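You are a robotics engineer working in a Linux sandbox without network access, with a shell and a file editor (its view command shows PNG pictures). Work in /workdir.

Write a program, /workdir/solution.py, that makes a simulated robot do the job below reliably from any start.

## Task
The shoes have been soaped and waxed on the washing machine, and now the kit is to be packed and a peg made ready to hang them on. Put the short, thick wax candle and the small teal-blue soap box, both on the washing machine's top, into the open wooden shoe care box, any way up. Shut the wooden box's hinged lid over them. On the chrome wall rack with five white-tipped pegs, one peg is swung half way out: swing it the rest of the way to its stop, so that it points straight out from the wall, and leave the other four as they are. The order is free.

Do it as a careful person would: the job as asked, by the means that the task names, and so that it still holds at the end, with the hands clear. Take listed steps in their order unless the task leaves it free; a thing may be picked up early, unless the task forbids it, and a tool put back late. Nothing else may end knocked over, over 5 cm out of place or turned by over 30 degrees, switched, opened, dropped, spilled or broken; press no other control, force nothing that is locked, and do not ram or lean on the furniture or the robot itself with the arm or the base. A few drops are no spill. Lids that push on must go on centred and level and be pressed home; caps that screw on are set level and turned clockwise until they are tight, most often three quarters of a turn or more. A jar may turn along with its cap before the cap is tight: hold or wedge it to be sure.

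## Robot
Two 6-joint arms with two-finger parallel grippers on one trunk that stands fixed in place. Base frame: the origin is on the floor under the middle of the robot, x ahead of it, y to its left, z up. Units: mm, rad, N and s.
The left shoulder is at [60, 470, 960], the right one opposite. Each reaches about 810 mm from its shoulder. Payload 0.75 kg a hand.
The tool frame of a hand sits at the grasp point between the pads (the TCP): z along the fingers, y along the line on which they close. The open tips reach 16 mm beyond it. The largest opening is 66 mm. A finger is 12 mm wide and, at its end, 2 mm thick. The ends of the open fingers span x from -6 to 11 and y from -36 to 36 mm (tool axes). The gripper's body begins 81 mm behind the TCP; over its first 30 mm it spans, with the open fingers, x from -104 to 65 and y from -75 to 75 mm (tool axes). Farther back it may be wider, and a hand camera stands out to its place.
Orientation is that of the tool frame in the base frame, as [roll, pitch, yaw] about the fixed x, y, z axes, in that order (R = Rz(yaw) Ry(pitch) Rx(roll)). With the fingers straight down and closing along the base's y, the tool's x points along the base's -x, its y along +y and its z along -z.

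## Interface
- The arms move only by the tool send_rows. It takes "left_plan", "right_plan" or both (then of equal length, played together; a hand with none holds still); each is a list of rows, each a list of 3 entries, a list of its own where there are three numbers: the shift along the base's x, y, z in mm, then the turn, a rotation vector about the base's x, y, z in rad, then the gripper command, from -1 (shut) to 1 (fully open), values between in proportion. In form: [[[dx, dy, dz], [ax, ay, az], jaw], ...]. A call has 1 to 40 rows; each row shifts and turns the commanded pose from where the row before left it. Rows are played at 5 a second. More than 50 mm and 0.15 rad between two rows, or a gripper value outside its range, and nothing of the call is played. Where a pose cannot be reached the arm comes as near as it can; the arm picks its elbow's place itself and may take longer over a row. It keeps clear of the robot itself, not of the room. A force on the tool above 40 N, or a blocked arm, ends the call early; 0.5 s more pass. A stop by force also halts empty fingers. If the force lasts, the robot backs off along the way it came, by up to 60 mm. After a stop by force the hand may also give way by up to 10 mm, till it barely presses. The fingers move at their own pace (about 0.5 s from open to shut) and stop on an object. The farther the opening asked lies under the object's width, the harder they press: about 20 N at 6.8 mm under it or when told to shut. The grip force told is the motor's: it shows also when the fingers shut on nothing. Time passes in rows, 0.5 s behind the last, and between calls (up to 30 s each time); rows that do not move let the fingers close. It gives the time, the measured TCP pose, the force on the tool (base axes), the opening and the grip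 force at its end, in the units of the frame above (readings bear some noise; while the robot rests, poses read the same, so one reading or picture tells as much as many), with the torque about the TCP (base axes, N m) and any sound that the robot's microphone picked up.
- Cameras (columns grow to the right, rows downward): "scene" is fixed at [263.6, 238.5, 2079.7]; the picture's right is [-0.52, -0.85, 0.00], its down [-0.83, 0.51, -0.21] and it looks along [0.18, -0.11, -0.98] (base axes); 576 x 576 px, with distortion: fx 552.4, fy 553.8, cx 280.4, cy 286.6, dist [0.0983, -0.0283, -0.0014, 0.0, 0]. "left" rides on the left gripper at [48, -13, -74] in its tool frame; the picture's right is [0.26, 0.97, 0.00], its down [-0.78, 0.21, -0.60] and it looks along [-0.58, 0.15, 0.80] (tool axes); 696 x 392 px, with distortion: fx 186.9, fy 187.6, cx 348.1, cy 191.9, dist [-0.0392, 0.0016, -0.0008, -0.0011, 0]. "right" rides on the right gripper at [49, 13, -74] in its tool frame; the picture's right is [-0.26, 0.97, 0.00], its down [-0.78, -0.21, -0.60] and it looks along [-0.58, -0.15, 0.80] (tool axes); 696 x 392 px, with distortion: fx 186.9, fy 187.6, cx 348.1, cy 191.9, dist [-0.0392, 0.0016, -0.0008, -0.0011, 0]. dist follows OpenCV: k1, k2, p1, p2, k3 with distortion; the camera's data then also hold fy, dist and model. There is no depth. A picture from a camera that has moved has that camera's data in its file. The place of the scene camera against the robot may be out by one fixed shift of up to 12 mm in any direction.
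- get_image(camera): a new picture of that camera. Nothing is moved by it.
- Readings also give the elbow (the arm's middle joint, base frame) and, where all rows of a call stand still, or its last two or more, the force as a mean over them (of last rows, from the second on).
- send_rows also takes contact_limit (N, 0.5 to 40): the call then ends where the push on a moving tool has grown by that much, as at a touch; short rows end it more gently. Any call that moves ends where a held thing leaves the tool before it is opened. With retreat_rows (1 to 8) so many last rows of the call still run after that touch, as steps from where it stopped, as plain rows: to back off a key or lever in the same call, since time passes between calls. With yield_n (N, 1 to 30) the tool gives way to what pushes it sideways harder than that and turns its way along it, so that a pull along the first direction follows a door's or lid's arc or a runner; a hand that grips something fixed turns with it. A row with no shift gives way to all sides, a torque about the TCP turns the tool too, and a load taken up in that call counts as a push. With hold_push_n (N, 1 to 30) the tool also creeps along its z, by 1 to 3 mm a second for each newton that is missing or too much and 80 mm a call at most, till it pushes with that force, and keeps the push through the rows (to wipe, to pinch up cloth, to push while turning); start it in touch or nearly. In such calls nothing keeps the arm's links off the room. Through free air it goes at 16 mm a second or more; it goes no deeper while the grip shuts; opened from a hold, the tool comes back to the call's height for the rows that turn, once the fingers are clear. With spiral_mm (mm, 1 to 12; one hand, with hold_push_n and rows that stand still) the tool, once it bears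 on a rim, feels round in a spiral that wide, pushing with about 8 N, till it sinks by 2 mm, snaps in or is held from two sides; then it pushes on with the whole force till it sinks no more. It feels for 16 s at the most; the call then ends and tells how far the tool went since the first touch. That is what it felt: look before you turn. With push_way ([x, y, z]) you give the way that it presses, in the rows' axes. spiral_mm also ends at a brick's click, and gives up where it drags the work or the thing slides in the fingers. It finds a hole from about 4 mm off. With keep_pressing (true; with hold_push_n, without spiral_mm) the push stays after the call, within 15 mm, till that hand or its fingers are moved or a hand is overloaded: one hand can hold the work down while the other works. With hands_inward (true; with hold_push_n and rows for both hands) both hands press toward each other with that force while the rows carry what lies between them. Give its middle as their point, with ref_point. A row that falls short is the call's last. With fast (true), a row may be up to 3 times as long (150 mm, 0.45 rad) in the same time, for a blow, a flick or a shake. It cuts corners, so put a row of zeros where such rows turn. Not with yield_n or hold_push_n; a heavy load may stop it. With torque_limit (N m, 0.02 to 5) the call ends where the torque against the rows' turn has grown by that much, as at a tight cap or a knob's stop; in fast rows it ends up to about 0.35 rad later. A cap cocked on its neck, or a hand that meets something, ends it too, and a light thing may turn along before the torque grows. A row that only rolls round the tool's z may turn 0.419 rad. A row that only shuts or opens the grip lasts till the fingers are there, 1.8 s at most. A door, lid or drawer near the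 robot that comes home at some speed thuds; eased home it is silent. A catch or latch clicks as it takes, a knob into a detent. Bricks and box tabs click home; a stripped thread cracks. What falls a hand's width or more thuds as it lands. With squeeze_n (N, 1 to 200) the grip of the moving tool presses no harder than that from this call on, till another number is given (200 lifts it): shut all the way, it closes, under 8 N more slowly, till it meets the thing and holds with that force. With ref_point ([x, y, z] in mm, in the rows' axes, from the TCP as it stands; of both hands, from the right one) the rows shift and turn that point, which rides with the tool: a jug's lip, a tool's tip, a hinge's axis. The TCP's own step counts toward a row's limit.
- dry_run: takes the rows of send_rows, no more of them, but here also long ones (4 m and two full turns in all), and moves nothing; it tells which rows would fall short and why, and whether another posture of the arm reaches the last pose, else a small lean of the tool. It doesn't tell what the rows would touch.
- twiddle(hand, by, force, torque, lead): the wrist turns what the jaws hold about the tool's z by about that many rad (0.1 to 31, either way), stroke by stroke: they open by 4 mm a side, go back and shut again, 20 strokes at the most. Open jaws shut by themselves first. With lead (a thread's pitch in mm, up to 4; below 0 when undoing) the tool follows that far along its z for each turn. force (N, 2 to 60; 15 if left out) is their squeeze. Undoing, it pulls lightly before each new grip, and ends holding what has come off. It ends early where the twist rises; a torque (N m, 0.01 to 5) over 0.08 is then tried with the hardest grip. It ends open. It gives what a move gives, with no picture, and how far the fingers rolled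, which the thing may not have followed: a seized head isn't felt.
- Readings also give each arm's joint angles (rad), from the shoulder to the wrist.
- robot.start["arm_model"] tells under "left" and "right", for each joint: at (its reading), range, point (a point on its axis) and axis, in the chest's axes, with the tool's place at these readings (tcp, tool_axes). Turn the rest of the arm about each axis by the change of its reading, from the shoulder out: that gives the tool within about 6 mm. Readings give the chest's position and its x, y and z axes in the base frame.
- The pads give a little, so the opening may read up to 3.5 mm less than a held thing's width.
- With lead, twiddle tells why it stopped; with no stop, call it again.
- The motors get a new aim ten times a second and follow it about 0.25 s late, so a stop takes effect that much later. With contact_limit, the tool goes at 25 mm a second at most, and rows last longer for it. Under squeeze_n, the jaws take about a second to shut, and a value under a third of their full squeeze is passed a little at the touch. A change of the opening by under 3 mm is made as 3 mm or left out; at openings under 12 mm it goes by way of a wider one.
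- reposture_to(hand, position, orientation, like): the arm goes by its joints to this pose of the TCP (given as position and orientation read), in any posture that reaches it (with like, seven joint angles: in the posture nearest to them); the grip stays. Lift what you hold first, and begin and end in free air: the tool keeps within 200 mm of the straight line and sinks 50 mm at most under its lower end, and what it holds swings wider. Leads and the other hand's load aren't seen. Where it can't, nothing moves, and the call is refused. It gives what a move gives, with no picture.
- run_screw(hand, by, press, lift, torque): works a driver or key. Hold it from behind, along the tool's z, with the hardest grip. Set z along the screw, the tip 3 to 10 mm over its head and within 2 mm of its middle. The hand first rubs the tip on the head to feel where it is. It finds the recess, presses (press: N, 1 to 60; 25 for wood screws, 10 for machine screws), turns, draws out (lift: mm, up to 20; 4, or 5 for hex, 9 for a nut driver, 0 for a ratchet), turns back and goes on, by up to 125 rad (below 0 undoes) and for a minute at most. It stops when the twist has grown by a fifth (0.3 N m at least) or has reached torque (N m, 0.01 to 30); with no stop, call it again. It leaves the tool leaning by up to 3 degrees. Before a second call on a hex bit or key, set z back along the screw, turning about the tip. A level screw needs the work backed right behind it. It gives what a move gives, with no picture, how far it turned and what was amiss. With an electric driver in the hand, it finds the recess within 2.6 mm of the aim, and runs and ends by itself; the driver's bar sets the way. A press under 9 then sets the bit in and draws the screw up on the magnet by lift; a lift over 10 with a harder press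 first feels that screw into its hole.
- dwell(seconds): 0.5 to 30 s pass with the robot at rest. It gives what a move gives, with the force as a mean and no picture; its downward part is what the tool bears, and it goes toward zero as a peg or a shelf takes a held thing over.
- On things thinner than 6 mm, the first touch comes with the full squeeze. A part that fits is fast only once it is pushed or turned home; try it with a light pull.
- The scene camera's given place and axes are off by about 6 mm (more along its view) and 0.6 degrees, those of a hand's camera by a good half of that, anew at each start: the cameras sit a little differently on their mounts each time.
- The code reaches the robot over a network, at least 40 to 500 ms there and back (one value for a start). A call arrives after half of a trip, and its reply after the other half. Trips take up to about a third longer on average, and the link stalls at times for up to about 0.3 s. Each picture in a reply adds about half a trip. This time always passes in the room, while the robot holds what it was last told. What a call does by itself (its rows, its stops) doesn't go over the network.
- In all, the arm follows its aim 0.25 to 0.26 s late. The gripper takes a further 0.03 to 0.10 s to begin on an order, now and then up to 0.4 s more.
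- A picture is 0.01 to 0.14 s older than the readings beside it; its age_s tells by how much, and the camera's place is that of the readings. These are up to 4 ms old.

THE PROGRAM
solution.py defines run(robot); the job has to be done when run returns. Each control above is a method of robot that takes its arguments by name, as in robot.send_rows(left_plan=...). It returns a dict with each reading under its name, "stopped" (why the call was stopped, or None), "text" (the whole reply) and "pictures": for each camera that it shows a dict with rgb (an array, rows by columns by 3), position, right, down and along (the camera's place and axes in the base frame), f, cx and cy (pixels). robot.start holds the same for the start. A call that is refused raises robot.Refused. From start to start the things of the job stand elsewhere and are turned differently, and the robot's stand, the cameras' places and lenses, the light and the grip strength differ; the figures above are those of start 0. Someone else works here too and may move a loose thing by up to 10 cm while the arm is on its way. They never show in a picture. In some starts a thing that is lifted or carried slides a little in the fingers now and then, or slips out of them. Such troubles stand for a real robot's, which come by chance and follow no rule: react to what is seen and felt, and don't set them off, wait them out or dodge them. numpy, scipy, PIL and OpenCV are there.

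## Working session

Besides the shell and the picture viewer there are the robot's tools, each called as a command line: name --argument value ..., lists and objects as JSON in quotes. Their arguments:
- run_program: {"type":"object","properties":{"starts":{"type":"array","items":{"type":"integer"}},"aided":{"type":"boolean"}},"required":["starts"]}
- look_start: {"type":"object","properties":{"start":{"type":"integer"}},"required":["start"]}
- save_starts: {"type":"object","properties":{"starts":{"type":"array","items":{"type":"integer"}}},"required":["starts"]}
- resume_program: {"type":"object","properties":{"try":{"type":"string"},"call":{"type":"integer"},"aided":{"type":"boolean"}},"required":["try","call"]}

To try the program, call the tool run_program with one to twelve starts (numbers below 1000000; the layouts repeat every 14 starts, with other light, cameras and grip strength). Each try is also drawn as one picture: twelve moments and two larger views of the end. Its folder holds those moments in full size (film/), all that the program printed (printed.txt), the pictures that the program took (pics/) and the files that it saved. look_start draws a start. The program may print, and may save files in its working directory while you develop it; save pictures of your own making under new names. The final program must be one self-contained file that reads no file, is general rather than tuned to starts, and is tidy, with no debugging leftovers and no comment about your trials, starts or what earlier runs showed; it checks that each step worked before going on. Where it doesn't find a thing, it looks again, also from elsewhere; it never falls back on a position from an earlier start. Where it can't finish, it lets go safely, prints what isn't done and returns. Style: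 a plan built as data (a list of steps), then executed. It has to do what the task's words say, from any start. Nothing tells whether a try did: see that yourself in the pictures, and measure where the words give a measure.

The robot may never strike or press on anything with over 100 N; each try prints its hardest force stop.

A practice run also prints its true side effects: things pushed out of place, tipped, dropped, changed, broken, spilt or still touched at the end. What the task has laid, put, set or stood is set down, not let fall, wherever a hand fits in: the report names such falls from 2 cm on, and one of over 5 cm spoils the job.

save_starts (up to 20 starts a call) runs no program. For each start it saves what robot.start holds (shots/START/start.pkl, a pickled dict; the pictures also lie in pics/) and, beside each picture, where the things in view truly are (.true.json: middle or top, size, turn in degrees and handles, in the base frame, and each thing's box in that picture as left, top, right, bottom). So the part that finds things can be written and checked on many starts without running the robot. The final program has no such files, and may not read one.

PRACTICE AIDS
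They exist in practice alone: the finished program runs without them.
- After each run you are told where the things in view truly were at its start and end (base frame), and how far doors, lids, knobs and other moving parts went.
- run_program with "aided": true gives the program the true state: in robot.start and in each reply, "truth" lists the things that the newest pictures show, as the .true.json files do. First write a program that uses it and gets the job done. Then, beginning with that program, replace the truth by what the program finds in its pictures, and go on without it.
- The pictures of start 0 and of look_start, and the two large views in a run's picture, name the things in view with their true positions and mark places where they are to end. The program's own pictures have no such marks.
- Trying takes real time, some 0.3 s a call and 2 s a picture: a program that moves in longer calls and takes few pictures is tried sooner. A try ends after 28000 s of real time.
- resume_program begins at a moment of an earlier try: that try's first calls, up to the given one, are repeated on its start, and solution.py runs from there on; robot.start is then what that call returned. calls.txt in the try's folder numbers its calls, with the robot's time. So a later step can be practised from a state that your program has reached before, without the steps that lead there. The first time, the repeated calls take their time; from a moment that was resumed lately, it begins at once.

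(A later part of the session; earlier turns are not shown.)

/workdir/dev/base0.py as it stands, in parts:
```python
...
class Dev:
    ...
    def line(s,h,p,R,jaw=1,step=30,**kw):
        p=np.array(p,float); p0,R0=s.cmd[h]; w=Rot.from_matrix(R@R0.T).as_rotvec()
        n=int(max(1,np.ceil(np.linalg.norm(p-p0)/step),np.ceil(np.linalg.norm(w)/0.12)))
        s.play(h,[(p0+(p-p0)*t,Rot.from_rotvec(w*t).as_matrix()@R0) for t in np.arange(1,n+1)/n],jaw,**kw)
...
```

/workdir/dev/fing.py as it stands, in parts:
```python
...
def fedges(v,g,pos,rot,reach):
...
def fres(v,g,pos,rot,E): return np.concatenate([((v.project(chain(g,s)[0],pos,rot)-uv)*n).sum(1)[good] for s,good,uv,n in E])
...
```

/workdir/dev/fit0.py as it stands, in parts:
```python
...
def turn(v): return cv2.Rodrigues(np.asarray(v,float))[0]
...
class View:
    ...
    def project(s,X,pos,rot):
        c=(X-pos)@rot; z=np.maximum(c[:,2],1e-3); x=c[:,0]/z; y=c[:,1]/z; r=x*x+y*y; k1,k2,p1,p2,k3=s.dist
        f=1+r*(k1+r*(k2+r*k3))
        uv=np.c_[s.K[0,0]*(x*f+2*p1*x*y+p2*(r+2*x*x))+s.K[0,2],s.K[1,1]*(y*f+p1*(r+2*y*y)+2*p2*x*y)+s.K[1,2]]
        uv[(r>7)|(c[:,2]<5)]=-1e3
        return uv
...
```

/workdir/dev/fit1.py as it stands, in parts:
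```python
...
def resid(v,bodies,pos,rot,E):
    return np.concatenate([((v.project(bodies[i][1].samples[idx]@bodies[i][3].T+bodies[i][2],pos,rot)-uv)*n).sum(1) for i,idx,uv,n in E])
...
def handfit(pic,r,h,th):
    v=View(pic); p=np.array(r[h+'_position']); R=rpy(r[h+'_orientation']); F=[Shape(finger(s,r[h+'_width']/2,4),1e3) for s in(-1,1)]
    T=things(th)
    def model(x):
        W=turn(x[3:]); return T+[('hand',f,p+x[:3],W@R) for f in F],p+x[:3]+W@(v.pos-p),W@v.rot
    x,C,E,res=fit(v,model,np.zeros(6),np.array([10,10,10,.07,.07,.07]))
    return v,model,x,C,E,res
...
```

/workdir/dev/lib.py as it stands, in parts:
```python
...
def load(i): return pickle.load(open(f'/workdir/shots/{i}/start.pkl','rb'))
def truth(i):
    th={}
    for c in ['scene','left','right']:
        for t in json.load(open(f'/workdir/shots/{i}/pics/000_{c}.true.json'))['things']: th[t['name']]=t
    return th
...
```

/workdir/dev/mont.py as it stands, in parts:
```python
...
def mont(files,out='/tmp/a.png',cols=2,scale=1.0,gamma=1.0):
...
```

View /tmp/a.png

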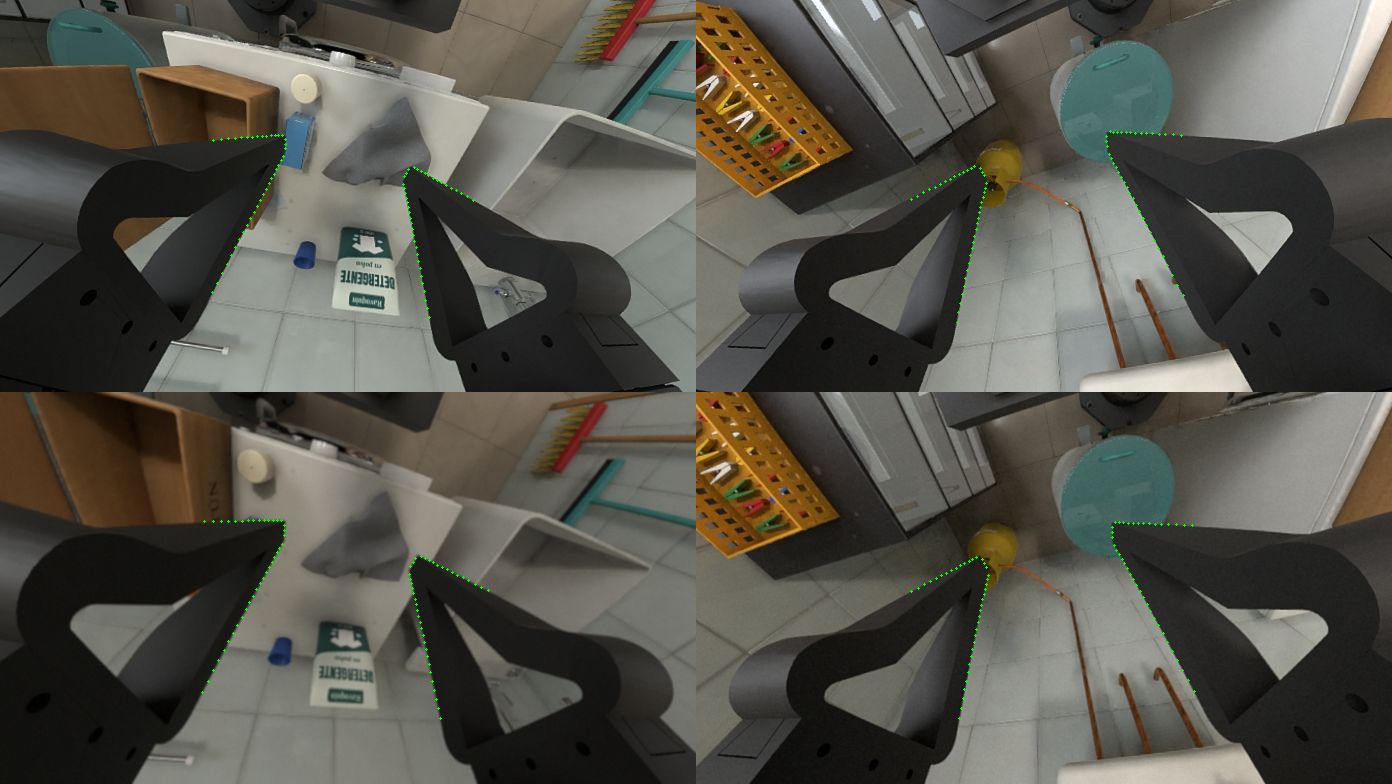

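```bash
cd /workdir/dev; cat > cal.py <<'EOF'
from fing import *
import base0, sys
G=np.array([-0.3,9.5,33.2,33.6,-21.8,38.6,17.,48.9])
def mount(s,h):
    v=View(s['pictures'][h]); R=rpy(s[h+'_orientation']); p=(v.pos-s[h+'_position'])@R; M=R.T@v.rot; x=np.zeros(6); sig=np.array([3,3,3,.005,.005,.005])
    for reach in(16,10,6,4):
        E=fedges(v,G,p+x[:3],turn(x[3:])@M,reach)
        x=least_squares(lambda z:np.r_[fres(v,G,p+z[:3]*3,turn(z[3:]*.005)@M,E)/1.5,z],x/sig,loss='soft_l1',f_scale=.7).x*sig
    return p+x[:3],turn(x[3:])@M
data=[]
for run,st,sl in (('004_start12',12,slice(1,21)),('003_start9',9,slice(0,9))):
    log=pickle.load(open(f'../runs/{run}/log.pkl','rb')); log=log[0] if isinstance(log,tuple) else log
    th=truth(st); mp,mR=mount(load(st),'left')
    for c,pr,r in log[sl]:
        pic=dict(pr['pictures'][c]); R=rpy(r['left_orientation']); pic['position']=r['left_position']+R@mp; pic['right'],pic['down'],pic['along']=(R@mR).T
        v,model,x,C,E,res=handfit(pic,r,c,th); data.append((st,r,v,model,x,C,E))
# shared dimensions
def scaled(bodies,d):
    b=list(bodies); k,s,p,R=b[0]; b[0]=(k,s,p,R@np.diag(1+d[:3]/[260,150,120]))
    k,s,p,R=b[1]; b[1]=(k,s,p+R@[0,0,d[6]],R@np.diag(1+d[3:6]/[260,153,10]))
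    k,s,p,R=b[2]; b[2]=(k,s,p,R@np.diag(1+d[7:10]/[90,40,60]))
    k,s,p,R=b[3]; b[3]=(k,s,p,R@np.diag(1+d[[10,10,11]]/[44,44,50]))
    return b
sig=np.array([10,10,10,.07,.07,.07])
def f(z):
    out=[z[:12]/3]
    for k,(st,r,v,model,x,C,E) in enumerate(data):
        xx=z[12+6*k:18+6*k]; b,p,R=model(xx*sig); out+=[resid(v,scaled(b,z[:12]),p,R,E),xx]
    return np.concatenate(out)
z0=np.r_[np.zeros(12),np.concatenate([d[4]/sig for d in data])]
S=lil_matrix((len(f(z0)),len(z0))); S[:,:12]=1; o=12
for k,d in enumerate(data):
    n=sum(len(e[1]) for e in d[6])+6; S[o:o+n,12+6*k:18+6*k]=1; o+=n
r=least_squares(f,z0,loss='cauchy',f_scale=.6,jac_sparsity=S,max_nfev=25); print('dims',r.x[:12],np.median(abs(r.fun)))
X=r.x[12:].reshape(-1,6)*sig
pickle.dump([(d[0],{k:v for k,v in d[1].items() if k not in('pictures','truth')},x,d[5]) for d,x in zip(data,X)],open('errs.pkl','wb'))
for d,x in zip(data,X): print(d[0],np.delete(d[1]['left_joint angles'],2),x[:3],np.degrees(x[3:]),np.sqrt(np.diag(d[5]))[:3])
EOF
time python3 cal.py | sed 's/  */ /g'
```

```text
dims [-0. -0.1 -0. -0. -0. -0. 0. -0. -0.1 -0. -0.1 -0. ] 0.3400648733808835
12 [ 0. -0.3 1.6 0. 1.9 0. ] [8.5 0. 8.9] [5. 1.5 2.5] [3.8 3.3 3.6]
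12 [ 0.1 -0.2 1.8 0.1 1.3 -0.4] [-3.4 -1.1 8.2] [ 5.2 -0.5 2.4] [3.2 1.2 1.9]
12 [-0. -0.2 1.8 0.4 1.4 -1.2] [-0.8 -0.5 1.4] [4.8 1.8 1.7] [1.2 0.7 1.2]
12 [ 0. -0. 1.5 0.3 1.3 -1.3] [ 2.7 -2.7 -0.3] [3.9 1.3 1.7] [1. 1.2 1.6]
12 [ 0.3 -0.3 1.8 -0. 1.5 -1.3] [ 4. -1. 3.7] [ 4.5 -0.6 2.2] [1.4 1.3 1.6]
12 [ 0.2 -0.4 1.8 0. 1.4 -0.4] [0.9 1. 2.5] [ 3.3 -0.6 3.1] [2.7 1.7 1.9]
12 [ 0.4 0.1 1.3 0.1 1.9 -0.3] [ 5. 1.8 -1.3] [ 4.1 -0.8 2.3] [1.4 1.2 0.9]
12 [ 0.3 0.1 1.3 -0. 1.6 -1.5] [-0.5 -9.3 6.8] [ 5.7 -2.2 2.5] [1.6 1.6 1.1]
12 [ 0.2 0.3 0.9 0.3 2. -1.2] [ 0.4 -5.4 -0.2] [ 4.9 -0.4 3.2] [1.9 2.3 1.2]
12 [ 0.2 -0.2 1.7 0. 1.7 -0.5] [-0.1 3. 1.6] [ 4.5 -0.7 2.6] [1.7 1.3 1.6]
12 [ 0.1 0.1 1.4 0.3 1.5 -1.5] [ 1.6 -3.3 -1.1] [4.5 0.5 1.6] [0.8 0.9 1.4]
12 [ 0.1 0.1 1.3 0.2 1.8 -1.1] [ 2.8 -1.7 0.6] [4.7 0.7 2.4] [1.5 1.3 1.4]
12 [ 0.2 0.1 1.1 -0.2 1.7 -0.5] [ 3.2 -5.4 8.8] [ 4.9 -1.1 3.3] [6. 2.8 4.3]
12 [ 0.1 0. 1.5 0.2 1.6 -0.6] [ 4.1 -0.5 2.5] [5.2 1.5 1.8] [1.7 1.2 1.3]
12 [ 0.3 -0.2 1.7 -0.1 1.6 -0.1] [ 6.9 -0.6 3. ] [ 4.9 -0. 2.7] [3.7 1.9 1.8]
12 [ 0.5 0.1 1.1 -0. 1.9 0.8] [ 4.8 -1. 0.2] [ 3.8 -1.4 3.5] [3.7 1.8 0.5]
12 [ 0.6 0.2 1. -0. 1.9 2.1] [-0.9 -0.7 -1.2] [ 3.5 -2.5 3.3] [3. 1.5 0.7]
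12 [ 0.6 0.2 1.4 -0. 1.6 2.2] [ 4.1 2.4 -1.7] [ 3.6 -1.8 2.1] [2.6 1.3 0.3]
12 [ 0.6 -0.2 1.3 -0. 1.5 0.1] [ 4. -0.8 0.1] [ 2.2 -1.7 3.1] [1.5 1.9 0.6]
12 [ 0.9 -0. 1.3 -0. 1.1 0.8] [ 5.8 -5.9 0.1] [ 1.7 -0.9 2.6] [4.2 1.5 1.7]
9 [ 0.2 -0.1 1.4 -0. 1.8 0.2] [-1. -4. 6.9] [ 1.2 -0.9 0.9] [3.7 2.1 2.2]
9 [ 0.4 0.1 1.1 -0.1 2. -1.2] [-0.5 -6.9 6.7] [ 1.1 -0.4 0.6] [1.5 2.5 1.8]
9 [ 0.4 0.1 1.1 -0. 2. -0.4] [1.6 0.6 2.1] [-0.3 -0.5 0.1] [2.2 1.9 1.6]
9 [ 0.4 0.1 1. 0. 2. -1.1] [ 0.9 -0.9 2.6] [-0.4 -0.1 0.1] [1.8 2.1 1.2]
9 [ 0.6 0.2 1. -0. 2. 2.1] [-5.4 1.2 2.8] [-0.8 -0.7 0.1] [3.6 1.4 1. ]
9 [0.6 0.2 1.4 0. 1.6 2.2] [0.3 0.7 0.8] [-0.7 0.2 0.7] [2.9 0.9 0.8]
9 [0.5 0.2 0.9 0. 2.1 1.1] [-0.4 1. 2.1] [-0.4 -0.3 0.3] [2.1 1.5 0.9]
9 [ 0.6 -0.1 1.3 -0. 1.6 0.1] [-0.4 -0.7 2. ] [-0.6 -0.6 0.5] [1.5 2.2 0.6]
9 [ 0.9 0. 1.3 -0.1 1.1 0.9] [-0.1 -2.1 6.5] [-0.7 0.2 0.4] [4.9 0.9 1.8]
real	0m6.351s
user	0m6.073s
sys	0m0.360s
```

```bash
cd /workdir/dev; python3 - <<'EOF'
s=open('cal.py').read()
a=s.index('def f(z):'); b=s.index("pickle.dump([(d[0]")
s=s[:a]+'''dm=np.zeros(12); X=np.array([d[4] for d in data]); N=len(data)
for it in range(10):
    H=np.diag(np.r_[np.ones(12)/9,np.tile(sig**-2.,N)]); g=H@np.r_[dm,X.ravel()]; al=[]
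    for k,(st,r,v,model,x,C,E) in enumerate(data):
        def f(z): b,p,R=model(z[12:]); return resid(v,scaled(b,z[:12]),p,R,E)
        z=np.r_[dm,X[k]]; st_=np.r_[np.ones(12)*.1,sig*.01]; r0=f(z); J=np.array([(f(z+np.eye(18)[j]*st_[j])-r0)/st_[j] for j in range(18)]).T
        w=1/(1+(r0/.6)**2)/1.5**2; ix=np.r_[0:12,12+6*k:18+6*k]; H[np.ix_(ix,ix)]+=J.T@(J*w[:,None]); g[ix]+=J.T@(w*r0); al.append(r0)
    dz=np.linalg.solve(H,g); dm-=dz[:12]; X-=dz[12:].reshape(-1,6)
print('dims',dm,np.sqrt(np.diag(np.linalg.inv(H)))[:12],np.median(abs(np.concatenate(al))))
'''+s[b:]
open('cal.py','w').write(s)
EOF
python3 cal.py | sed 's/  */ /g'
```

```text
dims [-3.1 -1.9 -0.2 -0. -0.9 -3.6 0.2 -2.1 -2. 1. -2.8 -0.6] [0.5 0.3 0.4 0.8 0.6 0.9 0.6 0.3 0.2 1.1 0.3 1.6] 0.2378624070747825
12 [ 0. -0.3 1.6 0. 1.9 0. ] [ 3. 5.5 -0.3] [3.5 0.3 3. ] [3.8 3.3 3.6]
12 [ 0.1 -0.2 1.8 0.1 1.3 -0.4] [-2.7 1.3 4.3] [ 4.2 -0.7 1.7] [3.2 1.2 1.9]
12 [-0. -0.2 1.8 0.4 1.4 -1.2] [ 0.6 0.5 -4.5] [3.7 1.7 1.4] [1.2 0.7 1.2]
12 [ 0. -0. 1.5 0.3 1.3 -1.3] [ 0.4 -0.8 -5.5] [2.9 1. 2. ] [1. 1.2 1.6]
12 [ 0.3 -0.3 1.8 -0. 1.5 -1.3] [ 4.5 1.8 -1.9] [ 3.4 -0.7 2.1] [1.4 1.3 1.6]
12 [ 0.2 -0.4 1.8 0. 1.4 -0.4] [ 3.3 2.3 -1.4] [ 2.7 -0.6 2.6] [2.7 1.7 1.9]
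12 [ 0.4 0.1 1.3 0.1 1.9 -0.3] [ 4.3 1.4 -4. ] [ 4. -1.1 2.4] [1.4 1.2 0.9]
12 [ 0.3 0.1 1.3 -0. 1.6 -1.5] [ 0.8 -4.7 1.4] [ 4.3 -1.6 1.9] [1.6 1.6 1.1]
12 [ 0.2 0.3 0.9 0.3 2. -1.2] [-3.8 1.4 -6. ] [ 3.2 -1. 3.6] [1.9 2.3 1.2]
12 [ 0.2 -0.2 1.7 0. 1.7 -0.5] [ 2.6 3.7 -3.3] [ 3.9 -0.7 2.2] [1.7 1.3 1.6]
12 [ 0.1 0.1 1.4 0.3 1.5 -1.5] [-0.9 -0. -7.6] [3. 0.3 2. ] [0.8 0.9 1.4]
12 [ 0.1 0.1 1.3 0.2 1.8 -1.1] [ 1. 0.7 -5.1] [3.7 0.4 2.6] [1.5 1.3 1.4]
12 [ 0.2 0.1 1.1 -0.2 1.7 -0.5] [1.8 0.8 6.3] [ 3.3 -1.3 2.7] [6. 2.8 4.3]
12 [ 0.1 0. 1.5 0.2 1.6 -0.6] [ 5.4 1. -2.9] [4.2 1.7 1.6] [1.7 1.2 1.3]
12 [ 0.3 -0.2 1.7 -0.1 1.6 -0.1] [ 4.3 3.8 -1.9] [ 3.4 -1. 2.3] [3.7 1.9 1.8]
12 [ 0.5 0.1 1.1 -0. 1.9 0.8] [ 5.7 -2.9 -2.3] [ 4.2 -1.3 3.4] [3.7 1.8 0.5]
12 [ 0.6 0.2 1. -0. 1.9 2.1] [-0.7 -1.9 -4. ] [ 3.9 -2.4 3.2] [3. 1.5 0.7]
12 [ 0.6 0.2 1.4 -0. 1.6 2.2] [ 3. 2.3 -3.3] [ 3.8 -2.2 1.9] [2.6 1.3 0.3]
12 [ 0.6 -0.2 1.3 -0. 1.5 0.1] [ 4.1 -0.1 -2.5] [ 1.9 -1.7 3. ] [1.5 1.9 0.6]
12 [ 0.9 -0. 1.3 -0. 1.1 0.8] [ 4.6 -5.5 -5.2] [ 2. -1.4 2.6] [4.2 1.5 1.7]
9 [ 0.2 -0.1 1.4 -0. 1.8 0.2] [ 0.1 1.8 -1.3] [-0.4 -0.7 0.5] [3.7 2.1 2.2]
9 [ 0.4 0.1 1.1 -0.1 2. -1.2] [ 0.5 -1.9 0.4] [-0.2 -0.4 0.3] [1.5 2.5 1.8]
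9 [ 0.4 0.1 1.1 -0. 2. -0.4] [ 1.5 1.3 -1.2] [-0.7 -0.4 0.2] [2.2 1.9 1.6]
9 [ 0.4 0.1 1. 0. 2. -1.1] [ 0.6 0.3 -1.2] [-0.9 -0.4 0. ] [1.8 2.1 1.2]
9 [ 0.6 0.2 1. -0. 2. 2.1] [-6.8 -1.1 -0.4] [-0.1 -1.1 -0. ] [3.6 1.4 1. ]
9 [0.6 0.2 1.4 0. 1.6 2.2] [-1.2 0.3 -1.1] [-0.4 -0.3 0.4] [2.9 0.9 0.8]
9 [0.5 0.2 0.9 0. 2.1 1.1] [ 2. -1.2 -0.2] [-0. 0.1 0.4] [2.1 1.5 0.9]
9 [ 0.6 -0.1 1.3 -0. 1.6 0.1] [ 0.7 1.2 -0.3] [-0.9 -0.5 0.3] [1.5 2.2 0.6]
9 [ 0.9 0. 1.3 -0.1 1.1 0.9] [-0.9 -0.8 0.3] [-0.5 -0.5 0.5] [4.9 0.9 1.8]
```

```bash
cd /workdir/dev; python3 -c "
from lib import *; from fit0 import *; from mont import mont
ims=[]
for i in [0,1,3,4,6,8,11,13,15,18]:
    p=load(i)['pictures']['scene']; v=View(p); a=truth(i)['second towel arm']; pv=np.array(a['pivot'])
    u=np.array([-1,1,0])/2**.5; n=np.array([1,1,0])/2**.5
    S,T=np.meshgrid(np.arange(-40,380,.6),np.arange(-45,45,.6)); X=pv+S.reshape(-1,1)*u+T.reshape(-1,1)*n
    uv=v.project(X,v.pos,v.rot).astype(np.float32).reshape(*S.shape,2); im=cv2.remap(p['rgb'][:,:,::-1],uv[...,0],uv[...,1],cv2.INTER_CUBIC)
    for s in(0,300): cv2.line(im,(int((s+40)/.6),0),(int((s+40)/.6),15),(0,255,0))
    ims.append(im)
for f,(x,y) in [('002_start5/pics/029_left',(360,120)),('003_start9/pics/019_left',(345,265))]:
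    im=cv2.imread('../runs/'+f+'.png')[y-50:y+50,x-116:x+116]; im=cv2.resize(im,None,fx=3,fy=3,interpolation=cv2.INTER_CUBIC); ims.append(im)
ims=ims[:10]+[ims[10][:150],ims[11][:150],ims[10][150:],ims[11][150:]]
mont(ims)
"
```

```text
(no output)
```

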